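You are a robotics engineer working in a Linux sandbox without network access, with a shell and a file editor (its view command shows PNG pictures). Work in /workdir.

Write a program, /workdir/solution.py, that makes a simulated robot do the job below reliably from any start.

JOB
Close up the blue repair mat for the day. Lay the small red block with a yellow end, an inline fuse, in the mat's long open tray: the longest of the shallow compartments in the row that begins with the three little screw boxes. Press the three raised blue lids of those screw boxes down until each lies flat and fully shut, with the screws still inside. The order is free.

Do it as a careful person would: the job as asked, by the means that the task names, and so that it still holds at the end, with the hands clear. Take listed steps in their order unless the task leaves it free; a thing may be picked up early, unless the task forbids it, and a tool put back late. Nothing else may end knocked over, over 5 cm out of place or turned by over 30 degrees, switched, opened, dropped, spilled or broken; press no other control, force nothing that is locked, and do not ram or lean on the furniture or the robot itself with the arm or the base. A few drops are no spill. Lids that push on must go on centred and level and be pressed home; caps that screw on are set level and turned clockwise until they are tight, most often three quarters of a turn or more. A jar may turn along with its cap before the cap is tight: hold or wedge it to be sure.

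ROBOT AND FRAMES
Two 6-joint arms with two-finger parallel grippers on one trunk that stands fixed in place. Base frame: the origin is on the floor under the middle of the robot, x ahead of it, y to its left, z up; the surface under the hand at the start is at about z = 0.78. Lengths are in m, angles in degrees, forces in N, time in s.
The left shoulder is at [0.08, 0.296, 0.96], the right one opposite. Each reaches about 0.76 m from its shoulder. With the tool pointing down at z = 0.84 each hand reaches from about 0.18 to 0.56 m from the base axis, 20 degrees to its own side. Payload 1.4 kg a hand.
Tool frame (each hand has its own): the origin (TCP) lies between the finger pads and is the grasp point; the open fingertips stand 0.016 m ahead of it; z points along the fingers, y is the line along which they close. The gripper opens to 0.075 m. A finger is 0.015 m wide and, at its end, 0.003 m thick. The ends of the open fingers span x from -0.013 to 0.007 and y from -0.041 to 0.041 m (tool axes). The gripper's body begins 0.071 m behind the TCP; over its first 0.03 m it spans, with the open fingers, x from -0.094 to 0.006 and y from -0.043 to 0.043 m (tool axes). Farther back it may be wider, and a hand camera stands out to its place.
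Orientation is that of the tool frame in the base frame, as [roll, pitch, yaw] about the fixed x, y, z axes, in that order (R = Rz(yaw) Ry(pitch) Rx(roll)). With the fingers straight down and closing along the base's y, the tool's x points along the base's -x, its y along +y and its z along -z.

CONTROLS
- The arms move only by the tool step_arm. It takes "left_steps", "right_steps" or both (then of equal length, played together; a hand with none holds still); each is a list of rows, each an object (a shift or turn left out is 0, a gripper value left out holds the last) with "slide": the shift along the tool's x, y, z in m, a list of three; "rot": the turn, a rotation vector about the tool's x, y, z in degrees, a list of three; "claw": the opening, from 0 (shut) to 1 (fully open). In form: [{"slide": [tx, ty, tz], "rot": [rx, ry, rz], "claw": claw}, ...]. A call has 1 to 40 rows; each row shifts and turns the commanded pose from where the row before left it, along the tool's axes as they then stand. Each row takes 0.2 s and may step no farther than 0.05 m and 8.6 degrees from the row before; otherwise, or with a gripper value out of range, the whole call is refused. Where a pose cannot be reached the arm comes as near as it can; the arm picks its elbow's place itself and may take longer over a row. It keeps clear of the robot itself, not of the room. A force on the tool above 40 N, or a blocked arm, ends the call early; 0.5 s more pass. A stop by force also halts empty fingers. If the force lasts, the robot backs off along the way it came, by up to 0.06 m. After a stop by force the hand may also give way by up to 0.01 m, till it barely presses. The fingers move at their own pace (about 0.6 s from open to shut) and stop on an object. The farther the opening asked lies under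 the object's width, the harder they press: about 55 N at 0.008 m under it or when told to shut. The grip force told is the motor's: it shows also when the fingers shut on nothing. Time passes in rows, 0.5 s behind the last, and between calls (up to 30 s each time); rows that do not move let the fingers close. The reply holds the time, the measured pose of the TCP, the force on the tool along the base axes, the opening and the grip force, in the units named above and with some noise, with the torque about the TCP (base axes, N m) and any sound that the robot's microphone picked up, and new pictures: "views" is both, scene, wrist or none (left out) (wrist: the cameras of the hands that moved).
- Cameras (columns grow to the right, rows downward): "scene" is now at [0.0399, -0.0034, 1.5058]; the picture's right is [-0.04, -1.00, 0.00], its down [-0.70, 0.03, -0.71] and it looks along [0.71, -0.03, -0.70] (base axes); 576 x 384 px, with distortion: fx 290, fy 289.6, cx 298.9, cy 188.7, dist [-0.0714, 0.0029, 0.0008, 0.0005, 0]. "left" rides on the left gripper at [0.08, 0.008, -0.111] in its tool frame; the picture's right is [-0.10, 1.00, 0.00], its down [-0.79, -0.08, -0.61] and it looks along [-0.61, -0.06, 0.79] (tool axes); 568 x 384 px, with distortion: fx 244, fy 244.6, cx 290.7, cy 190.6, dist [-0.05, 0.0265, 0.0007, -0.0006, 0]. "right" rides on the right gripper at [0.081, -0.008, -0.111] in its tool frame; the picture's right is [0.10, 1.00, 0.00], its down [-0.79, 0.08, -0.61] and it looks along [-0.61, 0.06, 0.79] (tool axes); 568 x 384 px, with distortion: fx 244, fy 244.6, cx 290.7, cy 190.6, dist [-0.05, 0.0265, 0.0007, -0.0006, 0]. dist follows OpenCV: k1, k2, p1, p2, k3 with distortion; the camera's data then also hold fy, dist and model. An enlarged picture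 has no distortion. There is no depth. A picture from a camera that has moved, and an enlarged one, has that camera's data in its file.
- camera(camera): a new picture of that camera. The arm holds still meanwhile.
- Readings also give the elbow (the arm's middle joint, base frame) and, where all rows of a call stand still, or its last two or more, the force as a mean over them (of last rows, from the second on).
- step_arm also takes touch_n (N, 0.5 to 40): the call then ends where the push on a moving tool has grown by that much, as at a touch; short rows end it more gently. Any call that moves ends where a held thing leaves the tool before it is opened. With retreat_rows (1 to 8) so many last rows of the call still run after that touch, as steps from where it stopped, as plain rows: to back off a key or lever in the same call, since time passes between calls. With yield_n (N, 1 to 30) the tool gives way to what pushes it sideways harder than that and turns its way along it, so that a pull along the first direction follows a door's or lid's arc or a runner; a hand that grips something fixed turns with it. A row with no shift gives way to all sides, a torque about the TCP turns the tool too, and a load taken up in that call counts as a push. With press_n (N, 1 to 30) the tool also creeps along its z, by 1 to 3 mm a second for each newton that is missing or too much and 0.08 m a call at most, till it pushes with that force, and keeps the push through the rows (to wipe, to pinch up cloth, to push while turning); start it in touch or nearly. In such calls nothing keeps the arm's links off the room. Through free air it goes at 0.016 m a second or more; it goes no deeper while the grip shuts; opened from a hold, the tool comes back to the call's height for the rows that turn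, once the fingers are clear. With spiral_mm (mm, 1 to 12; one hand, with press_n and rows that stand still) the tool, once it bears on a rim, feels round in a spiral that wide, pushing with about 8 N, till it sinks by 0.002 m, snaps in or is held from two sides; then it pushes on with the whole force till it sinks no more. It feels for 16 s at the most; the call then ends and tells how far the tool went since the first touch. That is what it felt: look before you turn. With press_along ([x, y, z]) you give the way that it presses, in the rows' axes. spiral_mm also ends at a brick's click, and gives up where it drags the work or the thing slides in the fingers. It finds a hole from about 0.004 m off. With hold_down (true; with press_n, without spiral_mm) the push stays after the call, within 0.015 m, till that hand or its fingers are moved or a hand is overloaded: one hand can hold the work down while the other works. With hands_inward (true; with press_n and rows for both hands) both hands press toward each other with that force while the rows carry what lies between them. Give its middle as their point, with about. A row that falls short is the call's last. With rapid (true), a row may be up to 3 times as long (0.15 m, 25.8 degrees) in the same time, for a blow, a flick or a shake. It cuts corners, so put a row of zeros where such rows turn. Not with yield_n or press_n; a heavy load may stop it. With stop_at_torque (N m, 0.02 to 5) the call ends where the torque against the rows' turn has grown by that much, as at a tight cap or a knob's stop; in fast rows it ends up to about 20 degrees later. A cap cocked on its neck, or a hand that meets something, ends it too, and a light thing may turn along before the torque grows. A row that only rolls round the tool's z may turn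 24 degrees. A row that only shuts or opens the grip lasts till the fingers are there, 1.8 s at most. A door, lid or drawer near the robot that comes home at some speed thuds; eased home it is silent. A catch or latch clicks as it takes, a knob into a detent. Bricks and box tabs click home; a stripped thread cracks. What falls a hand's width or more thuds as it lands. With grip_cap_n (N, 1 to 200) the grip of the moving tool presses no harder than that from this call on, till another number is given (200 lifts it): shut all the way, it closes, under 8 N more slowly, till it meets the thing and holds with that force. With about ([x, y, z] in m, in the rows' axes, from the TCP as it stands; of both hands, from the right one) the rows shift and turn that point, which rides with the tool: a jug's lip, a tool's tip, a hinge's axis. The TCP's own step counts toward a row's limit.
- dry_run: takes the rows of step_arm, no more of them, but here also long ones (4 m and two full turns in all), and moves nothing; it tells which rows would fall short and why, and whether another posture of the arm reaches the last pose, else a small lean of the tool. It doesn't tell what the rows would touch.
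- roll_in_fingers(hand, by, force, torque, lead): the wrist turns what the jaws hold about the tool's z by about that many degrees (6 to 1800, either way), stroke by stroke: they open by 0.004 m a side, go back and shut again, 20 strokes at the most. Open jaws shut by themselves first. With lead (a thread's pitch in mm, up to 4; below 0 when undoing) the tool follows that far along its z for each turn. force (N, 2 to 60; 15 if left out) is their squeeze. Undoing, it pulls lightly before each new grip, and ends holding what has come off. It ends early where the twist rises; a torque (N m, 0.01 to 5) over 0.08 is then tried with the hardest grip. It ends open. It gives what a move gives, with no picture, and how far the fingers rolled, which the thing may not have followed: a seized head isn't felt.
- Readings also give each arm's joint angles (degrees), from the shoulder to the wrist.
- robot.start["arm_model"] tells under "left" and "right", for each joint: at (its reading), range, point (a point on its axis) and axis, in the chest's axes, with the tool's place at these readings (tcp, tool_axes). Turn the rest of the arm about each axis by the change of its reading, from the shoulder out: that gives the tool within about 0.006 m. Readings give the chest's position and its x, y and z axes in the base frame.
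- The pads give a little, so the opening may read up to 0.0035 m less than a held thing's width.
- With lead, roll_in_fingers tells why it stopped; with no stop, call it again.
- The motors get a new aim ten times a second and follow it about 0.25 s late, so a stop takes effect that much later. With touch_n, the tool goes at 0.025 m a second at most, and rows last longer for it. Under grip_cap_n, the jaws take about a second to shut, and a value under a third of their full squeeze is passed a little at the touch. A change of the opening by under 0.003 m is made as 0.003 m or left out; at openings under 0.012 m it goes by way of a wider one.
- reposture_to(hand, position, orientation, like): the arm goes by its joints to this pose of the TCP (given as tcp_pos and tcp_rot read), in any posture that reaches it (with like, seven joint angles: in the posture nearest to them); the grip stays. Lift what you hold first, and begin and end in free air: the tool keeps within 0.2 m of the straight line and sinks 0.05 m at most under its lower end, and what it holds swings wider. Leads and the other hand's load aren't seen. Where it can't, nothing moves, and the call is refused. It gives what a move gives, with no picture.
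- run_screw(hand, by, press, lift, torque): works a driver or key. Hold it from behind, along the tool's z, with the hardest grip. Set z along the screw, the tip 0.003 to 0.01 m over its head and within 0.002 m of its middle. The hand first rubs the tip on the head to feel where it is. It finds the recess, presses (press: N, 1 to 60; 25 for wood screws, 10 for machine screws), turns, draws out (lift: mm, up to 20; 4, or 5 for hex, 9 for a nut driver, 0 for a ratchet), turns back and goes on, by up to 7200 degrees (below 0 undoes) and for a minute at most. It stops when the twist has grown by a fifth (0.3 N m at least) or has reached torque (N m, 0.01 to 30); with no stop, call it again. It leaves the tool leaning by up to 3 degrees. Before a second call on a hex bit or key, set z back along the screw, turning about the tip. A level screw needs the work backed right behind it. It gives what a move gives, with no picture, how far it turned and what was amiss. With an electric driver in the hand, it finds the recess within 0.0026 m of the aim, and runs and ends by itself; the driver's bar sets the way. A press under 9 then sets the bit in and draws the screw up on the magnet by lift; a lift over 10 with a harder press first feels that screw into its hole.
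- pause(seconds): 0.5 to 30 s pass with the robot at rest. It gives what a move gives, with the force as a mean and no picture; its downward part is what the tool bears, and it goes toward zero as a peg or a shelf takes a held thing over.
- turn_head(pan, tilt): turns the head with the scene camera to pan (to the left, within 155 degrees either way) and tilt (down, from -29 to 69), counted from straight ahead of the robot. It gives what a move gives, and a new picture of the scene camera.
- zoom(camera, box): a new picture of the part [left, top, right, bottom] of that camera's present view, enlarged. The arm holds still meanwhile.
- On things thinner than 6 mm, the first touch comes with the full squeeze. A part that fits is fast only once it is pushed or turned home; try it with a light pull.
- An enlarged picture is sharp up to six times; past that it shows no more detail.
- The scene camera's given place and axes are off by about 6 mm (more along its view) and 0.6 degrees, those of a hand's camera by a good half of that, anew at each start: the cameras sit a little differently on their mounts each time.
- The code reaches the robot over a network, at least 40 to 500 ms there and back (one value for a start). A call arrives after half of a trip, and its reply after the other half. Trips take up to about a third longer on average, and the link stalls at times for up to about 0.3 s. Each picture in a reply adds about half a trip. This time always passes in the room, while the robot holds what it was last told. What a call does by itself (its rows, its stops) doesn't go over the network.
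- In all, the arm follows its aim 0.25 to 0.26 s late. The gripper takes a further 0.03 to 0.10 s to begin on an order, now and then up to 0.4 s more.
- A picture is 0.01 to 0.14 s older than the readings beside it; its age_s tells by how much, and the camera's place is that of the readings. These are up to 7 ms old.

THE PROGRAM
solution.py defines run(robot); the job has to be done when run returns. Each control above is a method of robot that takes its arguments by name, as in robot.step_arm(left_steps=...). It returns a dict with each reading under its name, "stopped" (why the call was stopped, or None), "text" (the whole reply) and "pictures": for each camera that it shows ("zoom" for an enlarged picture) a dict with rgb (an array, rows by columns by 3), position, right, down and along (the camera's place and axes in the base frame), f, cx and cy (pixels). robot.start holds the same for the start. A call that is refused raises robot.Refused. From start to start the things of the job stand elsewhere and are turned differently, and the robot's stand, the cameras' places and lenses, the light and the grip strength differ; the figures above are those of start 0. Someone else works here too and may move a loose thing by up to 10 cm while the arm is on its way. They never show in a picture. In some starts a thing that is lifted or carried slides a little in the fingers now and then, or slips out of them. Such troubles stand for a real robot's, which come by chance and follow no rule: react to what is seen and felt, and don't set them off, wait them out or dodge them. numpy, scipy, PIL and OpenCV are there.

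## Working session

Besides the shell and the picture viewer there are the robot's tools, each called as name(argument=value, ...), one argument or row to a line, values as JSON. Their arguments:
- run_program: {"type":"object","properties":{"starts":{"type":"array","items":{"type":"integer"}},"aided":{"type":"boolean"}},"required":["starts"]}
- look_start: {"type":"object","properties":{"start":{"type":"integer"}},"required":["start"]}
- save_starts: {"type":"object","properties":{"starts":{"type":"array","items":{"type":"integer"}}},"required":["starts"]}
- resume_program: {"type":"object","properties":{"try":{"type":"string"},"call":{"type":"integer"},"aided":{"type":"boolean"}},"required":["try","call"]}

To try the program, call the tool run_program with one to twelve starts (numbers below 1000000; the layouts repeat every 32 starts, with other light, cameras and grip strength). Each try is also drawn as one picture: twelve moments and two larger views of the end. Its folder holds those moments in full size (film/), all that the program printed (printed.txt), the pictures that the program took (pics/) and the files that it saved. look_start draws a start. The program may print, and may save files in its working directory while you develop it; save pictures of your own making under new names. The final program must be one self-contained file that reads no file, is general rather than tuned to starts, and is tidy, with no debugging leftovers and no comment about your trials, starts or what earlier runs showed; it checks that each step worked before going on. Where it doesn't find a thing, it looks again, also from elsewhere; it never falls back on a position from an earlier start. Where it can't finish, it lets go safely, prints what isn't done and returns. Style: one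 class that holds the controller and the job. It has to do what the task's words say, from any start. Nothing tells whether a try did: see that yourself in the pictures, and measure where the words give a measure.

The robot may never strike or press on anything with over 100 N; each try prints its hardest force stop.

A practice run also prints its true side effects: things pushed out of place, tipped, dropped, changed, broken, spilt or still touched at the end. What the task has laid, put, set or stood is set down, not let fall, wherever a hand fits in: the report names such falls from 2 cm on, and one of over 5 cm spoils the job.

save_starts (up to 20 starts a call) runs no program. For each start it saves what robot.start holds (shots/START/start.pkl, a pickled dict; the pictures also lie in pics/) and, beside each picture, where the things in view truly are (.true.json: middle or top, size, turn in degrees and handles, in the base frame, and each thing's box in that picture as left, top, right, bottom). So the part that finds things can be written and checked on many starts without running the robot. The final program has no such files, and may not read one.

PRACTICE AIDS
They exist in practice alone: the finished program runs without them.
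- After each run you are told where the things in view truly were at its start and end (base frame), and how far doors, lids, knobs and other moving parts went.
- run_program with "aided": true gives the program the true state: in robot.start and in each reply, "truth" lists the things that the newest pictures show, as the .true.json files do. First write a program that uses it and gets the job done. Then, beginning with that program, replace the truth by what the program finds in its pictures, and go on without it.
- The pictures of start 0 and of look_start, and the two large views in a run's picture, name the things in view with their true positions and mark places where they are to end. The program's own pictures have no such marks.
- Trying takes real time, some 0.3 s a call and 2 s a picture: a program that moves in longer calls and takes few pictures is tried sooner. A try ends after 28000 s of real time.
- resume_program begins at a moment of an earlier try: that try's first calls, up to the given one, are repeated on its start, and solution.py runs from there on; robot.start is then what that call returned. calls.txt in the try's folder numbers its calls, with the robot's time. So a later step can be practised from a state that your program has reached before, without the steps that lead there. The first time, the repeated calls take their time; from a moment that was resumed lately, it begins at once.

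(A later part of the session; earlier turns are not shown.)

View /workdir/runs/015_start140/film.png

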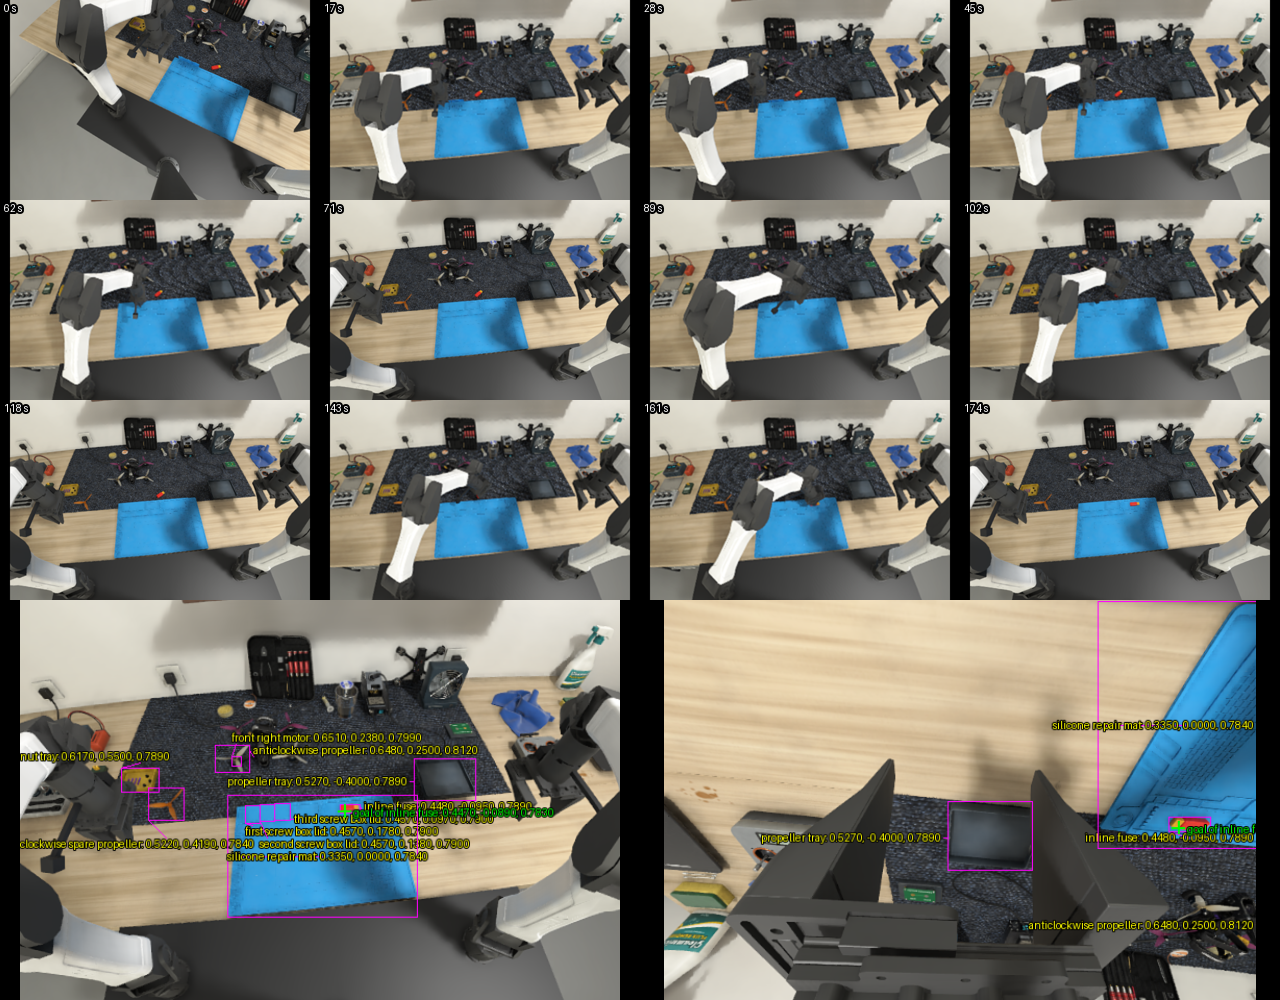

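run_program(
  starts=[150,151,152,153,154,155,156,157,158,159],
  aided=false,
)

```text
start 150: the program ran to its end; ended at 130 s after 116 calls; force stops 0; side effects: none; picture: runs/016_start150/film.png
truly, at the start (base frame, m): inline fuse middle [0.579, -0.193, 0.786], turned 114.0 degrees; long mat tray top [0.447, -0.189, 0.783], turned -90.0 degrees; first screw box lid middle [0.474, 0.078, 0.815], turned to 70.0 degrees (shut 0.0, open 150.0); second screw box lid middle [0.474, 0.038, 0.815], turned to 70.0 degrees (shut 0.0, open 150.0); third screw box lid middle [0.474, -0.003, 0.815], turned to 70.0 degrees (shut 0.0, open 150.0); silicone repair mat middle [0.335, -0.1, 0.784], turned -90.0 degrees; propeller tray middle [0.527, -0.5, 0.789], turned -90.0 degrees; clockwise spare propeller middle [0.522, 0.319, 0.784], turned -40.0 degrees; anticlockwise propeller middle [0.648, 0.15, 0.812], turned -90.0 degrees; front right motor middle [0.651, 0.138, 0.799], turned to -0.0 degrees (shut 0.0, open 360.0); clockwise propeller middle [0.661, -0.032, 0.812], turned -90.0 degrees; front left motor middle [0.654, -0.041, 0.799], turned to -0.0 degrees (shut 0.0, open 360.0)
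truly, at the end (base frame, m): inline fuse middle [0.447, -0.192, 0.789], turned 91.0 degrees; long mat tray top [0.447, -0.189, 0.783], turned -90.0 degrees; first screw box lid middle [0.457, 0.078, 0.79], turned to -0.0 degrees (shut 0.0, open 150.0); second screw box lid middle [0.457, 0.038, 0.79], turned to -0.0 degrees (shut 0.0, open 150.0); third screw box lid middle [0.457, -0.003, 0.79], turned to -0.0 degrees (shut 0.0, open 150.0); clockwise spare propeller middle [0.522, 0.319, 0.784], turned -40.0 degrees; propeller tray middle [0.527, -0.5, 0.789], turned -90.0 degrees; nut tray middle [0.617, 0.45, 0.789], turned -90.0 degrees; silicone repair mat middle [0.335, -0.1, 0.784], turned -90.0 degrees; pack checker middle [0.647, 0.6, 0.795], turned -90.0 degrees
truly, parts that move: first screw box lid turns from 0 (shut) to 150 (open) degrees: 70 at the start, -0 to 70 on the way, -0 at the end; second screw box lid turns from 0 (shut) to 150 (open) degrees: 70 at the start, -0 to 70 on the way, -0 at the end; third screw box lid turns from 0 (shut) to 150 (open) degrees: 70 at the start, -0 to 70 on the way, -0 at the end; front right motor turns from 0 (shut) to 360 (open) degrees: -0 at the start, -0 to -0 on the way, -0 at the end; front left motor turns from 0 (shut) to 360 (open) degrees: -0 at the start, -0 to -0 on the way, -0 at the end; battery connector turns from 0 (shut) to 82 (open) degrees: 67.1 at the start, 67.1 to 67.1 on the way, 67.1 at the end; rear left motor turns from 0 (shut) to 360 (open) degrees: -0 at the start, -0 to -0 on the way, -0 at the end
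Done: the lids are shut and the fuse lies in the tray.

start 151: the program ran to its end; ended at 142 s after 130 calls; force stops 0; side effects: none; picture: runs/016_start151/film.png
truly, at the start (base frame, m): inline fuse middle [0.581, -0.103, 0.786], turned 168.0 degrees; long mat tray top [0.447, -0.189, 0.783], turned -90.0 degrees; first screw box lid middle [0.474, 0.078, 0.815], turned to 70.0 degrees (shut 0.0, open 150.0); second screw box lid middle [0.474, 0.038, 0.815], turned to 70.0 degrees (shut 0.0, open 150.0); third screw box lid middle [0.474, -0.003, 0.815], turned to 70.0 degrees (shut 0.0, open 150.0); silicone repair mat middle [0.335, -0.1, 0.784], turned -90.0 degrees; clockwise spare propeller middle [0.522, 0.319, 0.784], turned -40.0 degrees; clockwise propeller middle [0.661, -0.032, 0.812], turned -90.0 degrees; front left motor middle [0.654, -0.041, 0.799], turned to -0.0 degrees (shut 0.0, open 360.0); propeller nut middle [0.651, 0.138, 0.818], turned -90.0 degrees; anticlockwise propeller middle [0.648, 0.15, 0.812], turned -90.0 degrees; front right motor middle [0.651, 0.138, 0.799], turned to -0.0 degrees (shut 0.0, open 360.0); propeller tray middle [0.527, -0.5, 0.789], turned -90.0 degrees; battery connector middle [0.73, 0.086, 0.832], turned to 67.1 degrees (shut 0.0, open 82.0); racing drone middle [0.718, 0.049, 0.824], turned -90.0 degrees
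truly, at the end (base frame, m): inline fuse middle [0.446, -0.191, 0.789], turned 90.0 degrees; long mat tray top [0.447, -0.189, 0.783], turned -90.0 degrees; first screw box lid middle [0.457, 0.078, 0.79], turned to -0.0 degrees (shut 0.0, open 150.0); second screw box lid middle [0.457, 0.038, 0.79], turned to -0.0 degrees (shut 0.0, open 150.0); third screw box lid middle [0.457, -0.003, 0.79], turned to -0.0 degrees (shut 0.0, open 150.0); clockwise spare propeller middle [0.522, 0.319, 0.784], turned -40.0 degrees; propeller tray middle [0.527, -0.5, 0.789], turned -90.0 degrees; nut tray middle [0.617, 0.45, 0.789], turned -90.0 degrees; silicone repair mat middle [0.335, -0.1, 0.784], turned -90.0 degrees; pack checker middle [0.647, 0.6, 0.795], turned -90.0 degrees
truly, parts that move: first screw box lid turns from 0 (shut) to 150 (open) degrees: 70 at the start, -0 to 70 on the way, -0 at the end; second screw box lid turns from 0 (shut) to 150 (open) degrees: 70 at the start, -0 to 70 on the way, -0 at the end; third screw box lid turns from 0 (shut) to 150 (open) degrees: 70 at the start, -0 to 70 on the way, -0 at the end; front left motor turns from 0 (shut) to 360 (open) degrees: -0 at the start, -0 to -0 on the way, -0 at the end; front right motor turns from 0 (shut) to 360 (open) degrees: -0 at the start, -0 to -0 on the way, -0 at the end; battery connector turns from 0 (shut) to 82 (open) degrees: 67.1 at the start, 67.1 to 67.1 on the way, 67.1 at the end; rear left motor turns from 0 (shut) to 360 (open) degrees: -0 at the start, -0 to -0 on the way, -0 at the end
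Looking again: the fuse isn't where it was
Done: the lids are shut and the fuse lies in the tray.

start 152: the program ran to its end; ended at 163 s after 115 calls; force stops 0; side effects: none; picture: runs/016_start152/film.png
truly, at the start (base frame, m): inline fuse middle [0.524, -0.163, 0.786], turned 71.0 degrees; long mat tray top [0.447, -0.139, 0.783], turned -90.0 degrees; first screw box lid middle [0.474, 0.128, 0.815], turned to 70.0 degrees (shut 0.0, open 150.0); second screw box lid middle [0.474, 0.088, 0.815], turned to 70.0 degrees (shut 0.0, open 150.0); third screw box lid middle [0.474, 0.047, 0.815], turned to 70.0 degrees (shut 0.0, open 150.0); propeller tray middle [0.527, -0.45, 0.789], turned -90.0 degrees; clockwise spare propeller middle [0.522, 0.369, 0.784], turned -40.0 degrees; silicone repair mat middle [0.335, -0.05, 0.784], turned -90.0 degrees; propeller nut middle [0.651, 0.188, 0.818], turned -90.0 degrees; anticlockwise propeller middle [0.648, 0.2, 0.812], turned -90.0 degrees; front right motor middle [0.651, 0.188, 0.799], turned to -0.0 degrees (shut 0.0, open 360.0); throttle stick middle [0.591, -0.768, 0.84], turned to -0.0 degrees (shut 0.0, open 48.0); propeller nut middle [0.654, 0.009, 0.818], turned -90.0 degrees; clockwise propeller middle [0.661, 0.018, 0.812], turned -90.0 degrees; spare nut middle [0.597, 0.476, 0.786], turned -90.0 degrees; front left motor middle [0.654, 0.009, 0.799], turned to -0.0 degrees (shut 0.0, open 360.0)
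truly, at the end (base frame, m): inline fuse middle [0.446, -0.14, 0.789], turned 90.0 degrees; long mat tray top [0.447, -0.139, 0.783], turned -90.0 degrees; first screw box lid middle [0.457, 0.128, 0.79], turned to -0.0 degrees (shut 0.0, open 150.0); second screw box lid middle [0.457, 0.088, 0.79], turned to -0.0 degrees (shut 0.0, open 150.0); third screw box lid middle [0.457, 0.047, 0.79], turned to -0.0 degrees (shut 0.0, open 150.0); clockwise spare propeller middle [0.522, 0.369, 0.784], turned -40.0 degrees; propeller tray middle [0.527, -0.45, 0.789], turned -90.0 degrees; nut tray middle [0.617, 0.5, 0.789], turned -90.0 degrees; propeller nut middle [0.651, 0.188, 0.818], turned -90.0 degrees; anticlockwise propeller middle [0.648, 0.2, 0.812], turned -90.0 degrees; front right motor middle [0.651, 0.188, 0.799], turned to -0.0 degrees (shut 0.0, open 360.0)
truly, parts that move: first screw box lid turns from 0 (shut) to 150 (open) degrees: 70 at the start, -0 to 70 on the way, -0 at the end; second screw box lid turns from 0 (shut) to 150 (open) degrees: 70 at the start, -0 to 70 on the way, -0 at the end; third screw box lid turns from 0 (shut) to 150 (open) degrees: 70 at the start, -0 to 70 on the way, -0 at the end; front right motor turns from 0 (shut) to 360 (open) degrees: -0 at the start, -0 to -0 on the way, -0 at the end; throttle stick turns from 0 (shut) to 48 (open) degrees: -0 at the start, -0 to -0 on the way, -0 at the end; front left motor turns from 0 (shut) to 360 (open) degrees: -0 at the start, -0 to -0 on the way, -0 at the end; battery connector turns from 0 (shut) to 82 (open) degrees: 67.1 at the start, 67.1 to 67.1 on the way, 67.1 at the end; rear left motor turns from 0 (shut) to 360 (open) degrees: -0 at the start, -0 to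 -0 on the way, -0 at the end
Done: the lids are shut and the fuse lies in the tray.

start 153: the program ran to its end; ended at 141 s after 115 calls; force stops 1, the hardest at 40 N; side effects: none; picture: runs/016_start153/film.png
truly, at the start (base frame, m): inline fuse middle [0.56, -0.017, 0.786], turned -74.0 degrees; long mat tray top [0.447, -0.139, 0.783], turned -90.0 degrees; first screw box lid middle [0.474, 0.128, 0.815], turned to 70.0 degrees (shut 0.0, open 150.0); second screw box lid middle [0.474, 0.088, 0.815], turned to 70.0 degrees (shut 0.0, open 150.0); third screw box lid middle [0.474, 0.047, 0.815], turned to 70.0 degrees (shut 0.0, open 150.0); silicone repair mat middle [0.335, -0.05, 0.784], turned -90.0 degrees; clockwise spare propeller middle [0.522, 0.369, 0.784], turned -40.0 degrees; anticlockwise propeller middle [0.648, 0.2, 0.812], turned -90.0 degrees; front right motor middle [0.651, 0.188, 0.799], turned to -0.0 degrees (shut 0.0, open 360.0); clockwise propeller middle [0.661, 0.018, 0.812], turned -90.0 degrees; front left motor middle [0.654, 0.009, 0.799], turned to -0.0 degrees (shut 0.0, open 360.0)
truly, at the end (base frame, m): inline fuse middle [0.447, -0.141, 0.789], turned -91.0 degrees; long mat tray top [0.447, -0.139, 0.783], turned -90.0 degrees; first screw box lid middle [0.457, 0.128, 0.79], turned to -0.0 degrees (shut 0.0, open 150.0); second screw box lid middle [0.457, 0.088, 0.79], turned to -0.0 degrees (shut 0.0, open 150.0); third screw box lid middle [0.457, 0.047, 0.79], turned to -0.0 degrees (shut 0.0, open 150.0); clockwise spare propeller middle [0.522, 0.369, 0.784], turned -40.0 degrees; propeller tray middle [0.527, -0.45, 0.789], turned -90.0 degrees; nut tray middle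 [0.617, 0.5, 0.789], turned -90.0 degrees; propeller nut middle [0.651, 0.188, 0.818], turned -90.0 degrees; anticlockwise propeller middle [0.648, 0.2, 0.812], turned -90.0 degrees; front right motor middle [0.651, 0.188, 0.799], turned to -0.0 degrees (shut 0.0, open 360.0)
truly, parts that move: first screw box lid turns from 0 (shut) to 150 (open) degrees: 70 at the start, -0 to 70 on the way, -0 at the end; second screw box lid turns from 0 (shut) to 150 (open) degrees: 70 at the start, -0 to 70 on the way, -0 at the end; third screw box lid turns from 0 (shut) to 150 (open) degrees: 70 at the start, -0 to 70 on the way, -0 at the end; front right motor turns from 0 (shut) to 360 (open) degrees: -0 at the start, -0 to -0 on the way, -0 at the end; front left motor turns from 0 (shut) to 360 (open) degrees: -0 at the start, -0 to -0 on the way, -0 at the end; battery connector turns from 0 (shut) to 82 (open) degrees: 67.1 at the start, 67.1 to 67.1 on the way, 67.1 at the end; rear left motor turns from 0 (shut) to 360 (open) degrees: -0 at the start, -0 to -0 on the way, -0 at the end
Done: the lids are shut and the fuse lies in the tray.

start 154: the program ran to its end; ended at 141 s after 122 calls; force stops 0; side effects: none; picture: runs/016_start154/film.png
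truly, at the start (base frame, m): inline fuse middle [0.658, -0.012, 0.786], turned 116.0 degrees; long mat tray top [0.497, -0.089, 0.783], turned -90.0 degrees; first screw box lid middle [0.524, 0.179, 0.815], turned to 70.0 degrees (shut 0.0, open 150.0); second screw box lid middle [0.524, 0.139, 0.815], turned to 70.0 degrees (shut 0.0, open 150.0); third screw box lid middle [0.524, 0.097, 0.815], turned to 70.0 degrees (shut 0.0, open 150.0); silicone repair mat middle [0.385, 0.0, 0.784], turned -90.0 degrees; propeller tray middle [0.577, -0.4, 0.789], turned -90.0 degrees; clockwise spare propeller middle [0.571, 0.419, 0.784], turned -40.0 degrees; anticlockwise propeller middle [0.698, 0.25, 0.812], turned -90.0 degrees; front right motor middle [0.701, 0.238, 0.799], turned to -0.0 degrees (shut 0.0, open 360.0); propeller nut middle [0.704, 0.059, 0.818], turned -90.0 degrees; clockwise propeller middle [0.711, 0.068, 0.812], turned -90.0 degrees; front left motor middle [0.704, 0.059, 0.799], turned to -0.0 degrees (shut 0.0, open 360.0); radio transmitter middle [0.649, -0.76, 0.8], turned -90.0 degrees; radio power key middle [0.649, -0.76, 0.82], slid to -0.0 (shut 0.0, open 0.002); practice board middle [0.777, -0.53, 0.789], turned -90.0 degrees
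truly, at the end (base frame, m): inline fuse middle [0.498, -0.09, 0.789], turned 90.0 degrees; long mat tray top [0.497, -0.089, 0.783], turned -90.0 degrees; first screw box lid middle [0.507, 0.178, 0.79], turned to -0.0 degrees (shut 0.0, open 150.0); second screw box lid middle [0.507, 0.138, 0.79], turned to -0.0 degrees (shut 0.0, open 150.0); third screw box lid middle [0.507, 0.097, 0.79], turned to -0.0 degrees (shut 0.0, open 150.0); clockwise spare propeller middle [0.571, 0.419, 0.784], turned -40.0 degrees; propeller tray middle [0.577, -0.4, 0.789], turned -90.0 degrees; silicone repair mat middle [0.385, 0.0, 0.784], turned -90.0 degrees
truly, parts that move: first screw box lid turns from 0 (shut) to 150 (open) degrees: 70 at the start, -0 to 70 on the way, -0 at the end; second screw box lid turns from 0 (shut) to 150 (open) degrees: 70 at the start, -0 to 70 on the way, -0 at the end; third screw box lid turns from 0 (shut) to 150 (open) degrees: 70 at the start, -0 to 70 on the way, -0 at the end; front right motor turns from 0 (shut) to 360 (open) degrees: -0 at the start, -0 to -0 on the way, -0 at the end; front left motor turns from 0 (shut) to 360 (open) degrees: -0 at the start, -0 to -0 on the way, -0 at the end; radio power key slides from 0 (shut) to 2 (open) mm: -0 at the start, -0 to -0 on the way, -0 at the end; battery connector turns from 0 (shut) to 82 (open) degrees: 67.1 at the start, 67.1 to 67.1 on the way, 67.1 at the end; rear left motor turns from 0 (shut) to 360 (open) degrees: -0 at the start, -0 to -0 on the way, -0 at the end
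Done: the lids are shut and the fuse lies in the tray.

start 155: the program ran to its end; ended at 209 s after 139 calls; force stops 0; side effects: none; picture: runs/016_start155/film.png
truly, at the start (base frame, m): inline fuse middle [0.639, -0.034, 0.786], turned -123.0 degrees; long mat tray top [0.447, -0.089, 0.783], turned -90.0 degrees; first screw box lid middle [0.474, 0.178, 0.815], turned to 70.0 degrees (shut 0.0, open 150.0); second screw box lid middle [0.474, 0.138, 0.815], turned to 70.0 degrees (shut 0.0, open 150.0); third screw box lid middle [0.474, 0.097, 0.815], turned to 70.0 degrees (shut 0.0, open 150.0); propeller tray middle [0.527, -0.4, 0.789], turned -90.0 degrees; silicone repair mat middle [0.335, 0.0, 0.784], turned -90.0 degrees; clockwise spare propeller middle [0.522, 0.419, 0.784], turned -40.0 degrees; propeller nut middle [0.651, 0.238, 0.818], turned -90.0 degrees; anticlockwise propeller middle [0.648, 0.25, 0.812], turned -90.0 degrees; front right motor middle [0.651, 0.238, 0.799], turned to -0.0 degrees (shut 0.0, open 360.0); throttle stick middle [0.591, -0.718, 0.84], turned to -0.0 degrees (shut 0.0, open 48.0); propeller nut middle [0.654, 0.059, 0.818], turned -90.0 degrees; clockwise propeller middle [0.661, 0.068, 0.812], turned -90.0 degrees; front left motor middle [0.654, 0.059, 0.799], turned to -0.0 degrees (shut 0.0, open 360.0); arming switch middle [0.626, -0.699, 0.832], turned to -0.0 degrees (shut 0.0, open 40.0)
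truly, at the end (base frame, m): inline fuse middle [0.449, -0.082, 0.789], turned -92.0 degrees; long mat tray top [0.447, -0.089, 0.783], turned -90.0 degrees; first screw box lid middle [0.457, 0.178, 0.79], turned to -0.0 degrees (shut 0.0, open 150.0); second screw box lid middle [0.457, 0.138, 0.79], turned to -0.0 degrees (shut 0.0, open 150.0); third screw box lid middle [0.457, 0.097, 0.79], turned to -0.0 degrees (shut 0.0, open 150.0); clockwise spare propeller middle [0.522, 0.419, 0.784], turned -40.0 degrees; propeller tray middle [0.527, -0.4, 0.789], turned -90.0 degrees; propeller nut middle [0.651, 0.238, 0.818], turned -90.0 degrees; anticlockwise propeller middle [0.648, 0.25, 0.812], turned -90.0 degrees; front right motor middle [0.651, 0.238, 0.799], turned to -0.0 degrees (shut 0.0, open 360.0); silicone repair mat middle [0.335, 0.0, 0.784], turned -90.0 degrees; nut tray middle [0.617, 0.55, 0.789], turned -90.0 degrees; throttle stick middle [0.591, -0.718, 0.84], turned to -0.0 degrees (shut 0.0, open 48.0)
truly, parts that move: first screw box lid turns from 0 (shut) to 150 (open) degrees: 70 at the start, -0 to 70 on the way, -0 at the end; second screw box lid turns from 0 (shut) to 150 (open) degrees: 70 at the start, -0 to 70 on the way, -0 at the end; third screw box lid turns from 0 (shut) to 150 (open) degrees: 70 at the start, -0 to 70 on the way, -0 at the end; front right motor turns from 0 (shut) to 360 (open) degrees: -0 at the start, -0 to -0 on the way, -0 at the end; throttle stick turns from 0 (shut) to 48 (open) degrees: -0 at the start, -0 to -0 on the way, -0 at the end; front left motor turns from 0 (shut) to 360 (open) degrees: -0 at the start, -0 to -0 on the way, -0 at the end; arming switch turns from 0 (shut) to 40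 (open) degrees: -0 at the start, -0 to -0 on the way, -0 at the end; radio power key slides from 0 (shut) to 2 (open) mm: -0 at the start, -0 to -0 on the way, -0 at the end
Looking again: the fuse isn't where it was
Done: the lids are shut and the fuse lies in the tray.

start 156: the program ran to its end; ended at 149 s after 132 calls; force stops 0; side effects: none; picture: runs/016_start156/film.png
truly, at the start (base frame, m): inline fuse middle [0.518, -0.071, 0.786], turned 113.0 degrees; long mat tray top [0.447, -0.139, 0.783], turned -90.0 degrees; first screw box lid middle [0.474, 0.128, 0.815], turned to 70.0 degrees (shut 0.0, open 150.0); second screw box lid middle [0.474, 0.088, 0.815], turned to 70.0 degrees (shut 0.0, open 150.0); third screw box lid middle [0.474, 0.047, 0.815], turned to 70.0 degrees (shut 0.0, open 150.0); silicone repair mat middle [0.335, -0.05, 0.784], turned -90.0 degrees; propeller nut middle [0.654, 0.009, 0.818], turned -90.0 degrees; clockwise propeller middle [0.661, 0.018, 0.812], turned -90.0 degrees; clockwise spare propeller middle [0.522, 0.369, 0.784], turned -40.0 degrees; front left motor middle [0.654, 0.009, 0.799], turned to -0.0 degrees (shut 0.0, open 360.0); anticlockwise propeller middle [0.648, 0.2, 0.812], turned -90.0 degrees; front right motor middle [0.651, 0.188, 0.799], turned to -0.0 degrees (shut 0.0, open 360.0); propeller tray middle [0.527, -0.45, 0.789], turned -90.0 degrees
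truly, at the end (base frame, m): inline fuse middle [0.448, -0.143, 0.789], turned 90.0 degrees; long mat tray top [0.447, -0.139, 0.783], turned -90.0 degrees; first screw box lid middle [0.457, 0.128, 0.79], turned to -0.0 degrees (shut 0.0, open 150.0); second screw box lid middle [0.457, 0.088, 0.79], turned to -0.0 degrees (shut 0.0, open 150.0); third screw box lid middle [0.457, 0.047, 0.79], turned to -0.0 degrees (shut 0.0, open 150.0); clockwise spare propeller middle [0.522, 0.369, 0.784], turned -40.0 degrees; propeller tray middle [0.527, -0.45, 0.789], turned -90.0 degrees; nut tray middle [0.617, 0.5, 0.789], turned -90.0 degrees; propeller nut middle [0.651, 0.188, 0.818], turned -90.0 degrees; anticlockwise propeller middle [0.648, 0.2, 0.812], turned -90.0 degrees
truly, parts that move: first screw box lid turns from 0 (shut) to 150 (open) degrees: 70 at the start, -0 to 70 on the way, -0 at the end; second screw box lid turns from 0 (shut) to 150 (open) degrees: 70 at the start, -0 to 70 on the way, -0 at the end; third screw box lid turns from 0 (shut) to 150 (open) degrees: 70 at the start, -0 to 70 on the way, -0 at the end; front left motor turns from 0 (shut) to 360 (open) degrees: -0 at the start, -0 to -0 on the way, -0 at the end; front right motor turns from 0 (shut) to 360 (open) degrees: -0 at the start, -0 to -0 on the way, -0 at the end; battery connector turns from 0 (shut) to 82 (open) degrees: 67.1 at the start, 67.1 to 67.1 on the way, 67.1 at the end; rear left motor turns from 0 (shut) to 360 (open) degrees: -0 at the start, -0 to -0 on the way, -0 at the end
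Looking again: the fuse isn't where it was
Done: the lids are shut and the fuse lies in the tray.

start 157: the program ran to its end; ended at 184 s after 127 calls; force stops 0; side effects: none; picture: runs/016_start157/film.png
truly, at the start (base frame, m): inline fuse middle [0.639, -0.148, 0.786], turned 140.0 degrees; long mat tray top [0.447, -0.189, 0.783], turned -90.0 degrees; first screw box lid middle [0.474, 0.078, 0.815], turned to 70.0 degrees (shut 0.0, open 150.0); second screw box lid middle [0.474, 0.038, 0.815], turned to 70.0 degrees (shut 0.0, open 150.0); third screw box lid middle [0.474, -0.003, 0.815], turned to 70.0 degrees (shut 0.0, open 150.0); silicone repair mat middle [0.335, -0.1, 0.784], turned -90.0 degrees; clockwise spare propeller middle [0.522, 0.319, 0.784], turned -40.0 degrees; anticlockwise propeller middle [0.648, 0.15, 0.812], turned -90.0 degrees; front right motor middle [0.651, 0.138, 0.799], turned to -0.0 degrees (shut 0.0, open 360.0); propeller nut middle [0.654, -0.041, 0.818], turned -90.0 degrees; clockwise propeller middle [0.661, -0.032, 0.812], turned -90.0 degrees; front left motor middle [0.654, -0.041, 0.799], turned to -0.0 degrees (shut 0.0, open 360.0); racing drone middle [0.718, 0.049, 0.824], turned -90.0 degrees; spare nut middle [0.613, 0.412, 0.786], turned -67.0 degrees
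truly, at the end (base frame, m): inline fuse middle [0.446, -0.199, 0.789], turned -88.0 degrees; long mat tray top [0.447, -0.189, 0.783], turned -90.0 degrees; first screw box lid middle [0.457, 0.078, 0.79], turned to -0.0 degrees (shut 0.0, open 150.0); second screw box lid middle [0.457, 0.038, 0.79], turned to -0.0 degrees (shut 0.0, open 150.0); third screw box lid middle [0.457, -0.003, 0.79], turned to -0.0 degrees (shut 0.0, open 150.0); clockwise spare propeller middle [0.522, 0.319, 0.784], turned -40.0 degrees; propeller tray middle [0.527, -0.5, 0.789], turned -90.0 degrees; nut tray middle [0.617, 0.45, 0.789], turned -90.0 degrees; silicone repair mat middle [0.335, -0.1, 0.784], turned -90.0 degrees
truly, parts that move: first screw box lid turns from 0 (shut) to 150 (open) degrees: 70 at the start, -0 to 70 on the way, -0 at the end; second screw box lid turns from 0 (shut) to 150 (open) degrees: 70 at the start, -0 to 70 on the way, -0 at the end; third screw box lid turns from 0 (shut) to 150 (open) degrees: 70 at the start, -0 to 70 on the way, -0 at the end; front right motor turns from 0 (shut) to 360 (open) degrees: -0 at the start, -0 to -0 on the way, -0 at the end; front left motor turns from 0 (shut) to 360 (open) degrees: -0 at the start, -0 to -0 on the way, -0 at the end; rear left motor turns from 0 (shut) to 360 (open) degrees: -0 at the start, -0 to -0 on the way, -0 at the end; battery connector turns from 0 (shut) to 82 (open) degrees: 67.1 at the start, 67.1 to 67.1 on the way, 67.1 at the end
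Done: the lids are shut and the fuse lies in the tray.

start 158: the program ran to its end; ended at 140 s after 119 calls; force stops 0; side effects: none; picture: runs/016_start158/film.png
truly, at the start (base frame, m): inline fuse middle [0.559, -0.057, 0.786], turned 138.0 degrees; long mat tray top [0.447, -0.189, 0.783], turned -90.0 degrees; first screw box lid middle [0.474, 0.078, 0.815], turned to 70.0 degrees (shut 0.0, open 150.0); second screw box lid middle [0.474, 0.038, 0.815], turned to 70.0 degrees (shut 0.0, open 150.0); third screw box lid middle [0.474, -0.003, 0.815], turned to 70.0 degrees (shut 0.0, open 150.0); silicone repair mat middle [0.335, -0.1, 0.784], turned -90.0 degrees; clockwise spare propeller middle [0.522, 0.319, 0.784], turned -40.0 degrees; propeller nut middle [0.651, 0.138, 0.818], turned -90.0 degrees; anticlockwise propeller middle [0.648, 0.15, 0.812], turned -90.0 degrees; front right motor middle [0.651, 0.138, 0.799], turned to -0.0 degrees (shut 0.0, open 360.0); propeller nut middle [0.654, -0.041, 0.818], turned -90.0 degrees; clockwise propeller middle [0.661, -0.032, 0.812], turned -90.0 degrees; front left motor middle [0.654, -0.041, 0.799], turned to -0.0 degrees (shut 0.0, open 360.0); battery connector middle [0.73, 0.086, 0.832], turned to 67.1 degrees (shut 0.0, open 82.0); propeller tray middle [0.527, -0.5, 0.789], turned -90.0 degrees; racing drone middle [0.718, 0.049, 0.824], turned -90.0 degrees
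truly, at the end (base frame, m): inline fuse middle [0.447, -0.192, 0.789], turned 90.0 degrees; long mat tray top [0.447, -0.189, 0.783], turned -90.0 degrees; first screw box lid middle [0.457, 0.078, 0.79], turned to -0.0 degrees (shut 0.0, open 150.0); second screw box lid middle [0.457, 0.038, 0.79], turned to -0.0 degrees (shut 0.0, open 150.0); third screw box lid middle [0.457, -0.003, 0.79], turned to -0.0 degrees (shut 0.0, open 150.0); clockwise spare propeller middle [0.522, 0.319, 0.784], turned -40.0 degrees; propeller tray middle [0.527, -0.5, 0.789], turned -90.0 degrees; nut tray middle [0.617, 0.45, 0.789], turned -90.0 degrees; silicone repair mat middle [0.335, -0.1, 0.784], turned -90.0 degrees; propeller nut middle [0.651, 0.138, 0.818], turned -90.0 degrees; anticlockwise propeller middle [0.648, 0.15, 0.812], turned -90.0 degrees; front right motor middle [0.651, 0.138, 0.799], turned to -0.0 degrees (shut 0.0, open 360.0)
truly, parts that move: first screw box lid turns from 0 (shut) to 150 (open) degrees: 70 at the start, -0 to 70 on the way, -0 at the end; second screw box lid turns from 0 (shut) to 150 (open) degrees: 70 at the start, -0 to 70 on the way, -0 at the end; third screw box lid turns from 0 (shut) to 150 (open) degrees: 70 at the start, -0 to 70 on the way, -0 at the end; front right motor turns from 0 (shut) to 360 (open) degrees: -0 at the start, -0 to -0 on the way, -0 at the end; front left motor turns from 0 (shut) to 360 (open) degrees: -0 at the start, -0 to -0 on the way, -0 at the end; battery connector turns from 0 (shut) to 82 (open) degrees: 67.1 at the start, 67.1 to 67.1 on the way, 67.1 at the end; rear left motor turns from 0 (shut) to 360 (open) degrees: -0 at the start, -0 to -0 on the way, -0 at the end
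Done: the lids are shut and the fuse lies in the tray.

start 159: the program ran to its end; ended at 164 s after 133 calls; force stops 0; side effects: none; picture: runs/016_start159/film.png
truly, at the start (base frame, m): inline fuse middle [0.615, -0.203, 0.786], turned -121.0 degrees; long mat tray top [0.497, -0.189, 0.783], turned -90.0 degrees; first screw box lid middle [0.524, 0.079, 0.815], turned to 70.0 degrees (shut 0.0, open 150.0); second screw box lid middle [0.524, 0.039, 0.815], turned to 70.0 degrees (shut 0.0, open 150.0); third screw box lid middle [0.524, -0.003, 0.815], turned to 70.0 degrees (shut 0.0, open 150.0); silicone repair mat middle [0.385, -0.1, 0.784], turned -90.0 degrees; propeller tray middle [0.577, -0.5, 0.789], turned -90.0 degrees; clockwise spare propeller middle [0.571, 0.319, 0.784], turned -40.0 degrees; propeller nut middle [0.701, 0.138, 0.818], turned -90.0 degrees; anticlockwise propeller middle [0.698, 0.15, 0.812], turned -90.0 degrees; front right motor middle [0.701, 0.138, 0.799], turned to -0.0 degrees (shut 0.0, open 360.0); throttle stick middle [0.641, -0.818, 0.84], turned to -0.0 degrees (shut 0.0, open 48.0)
truly, at the end (base frame, m): inline fuse middle [0.497, -0.189, 0.789], turned -93.0 degrees; long mat tray top [0.497, -0.189, 0.783], turned -90.0 degrees; first screw box lid middle [0.507, 0.078, 0.79], turned to -0.0 degrees (shut 0.0, open 150.0); second screw box lid middle [0.507, 0.038, 0.79], turned to -0.0 degrees (shut 0.0, open 150.0); third screw box lid middle [0.507, -0.003, 0.79], turned to -0.0 degrees (shut 0.0, open 150.0); clockwise spare propeller middle [0.571, 0.319, 0.784], turned -40.0 degrees; propeller tray middle [0.577, -0.5, 0.789], turned -90.0 degrees; nut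 tray middle [0.667, 0.45, 0.789], turned -90.0 degrees; silicone repair mat middle [0.385, -0.1, 0.784], turned -90.0 degrees
truly, parts that move: first screw box lid turns from 0 (shut) to 150 (open) degrees: 70 at the start, -0 to 70 on the way, -0 at the end; second screw box lid turns from 0 (shut) to 150 (open) degrees: 70 at the start, -0 to 70 on the way, -0 at the end; third screw box lid turns from 0 (shut) to 150 (open) degrees: 70 at the start, -0 to 70 on the way, -0 at the end; front right motor turns from 0 (shut) to 360 (open) degrees: -0 at the start, -0 to -0 on the way, -0 at the end; throttle stick turns from 0 (shut) to 48 (open) degrees: -0 at the start, -0 to -0 on the way, -0 at the end; front left motor turns from 0 (shut) to 360 (open) degrees: -0 at the start, -0 to -0 on the way, -0 at the end; battery connector turns from 0 (shut) to 82 (open) degrees: 67.1 at the start, 67.1 to 67.1 on the way, 67.1 at the end; rear left motor turns from 0 (shut) to 360 (open) degrees: -0 at the start, -0 to -0 on the way, -0 at the end
Looking again: the fuse isn't where it was
Done: the lids are shut and the fuse lies in the tray.
```

```bash
cd /workdir && cmp main.py solution.py && echo "same as main" && for d in runs/01[456]_*; do cmp -s $d/solution.py solution.py || echo "differs: $d"; done; ls -d runs/01[456]_* | wc -l; cat runs/01[456]_*/printed.txt | sort | uniq -c; grep -nE "open\(|pickle|truth|print\(|start [0-9]|TODO" solution.py; python - <<'E'
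import glob, numpy as np
from PIL import Image
ims=[]
for s in ('015_start140','016_start153','016_start157'):
    z=sorted(glob.glob(f'runs/{s}/pics/*_zoom.png'))[-3:]
    ims.append(np.hstack([np.array(Image.open(p).convert('RGB').resize((480,320))) for p in z]))
Image.fromarray(np.vstack(ims)).save('v/ends.png')
E
```

```text
same as main
32
     32 Done: the lids are shut and the fuse lies in the tray.
      8 Looking again: the fuse isn't where it was
      1 Looking again: the left hand was stopped in row 4 (left hand): the held thing left the tool; the commanded pose is now the measured one
918:                print("Looking again:", trouble)
923:        print("Not done: " + "; ".join(undone) if undone else "Done: the lids are shut and the fuse lies in the tray.")
```

View /workdir/v/ends.png

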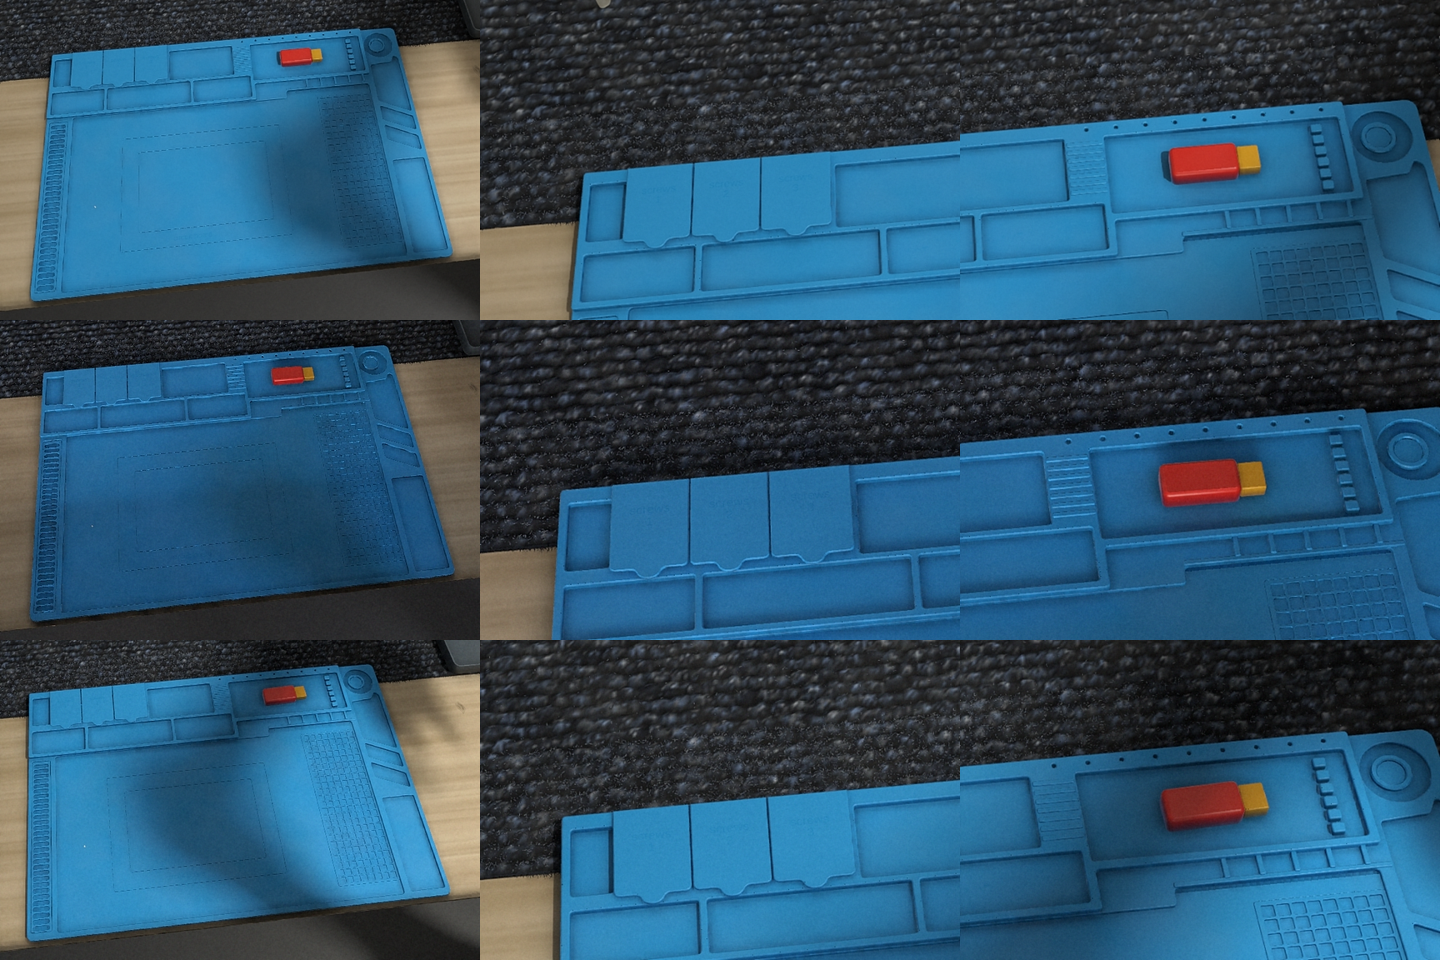

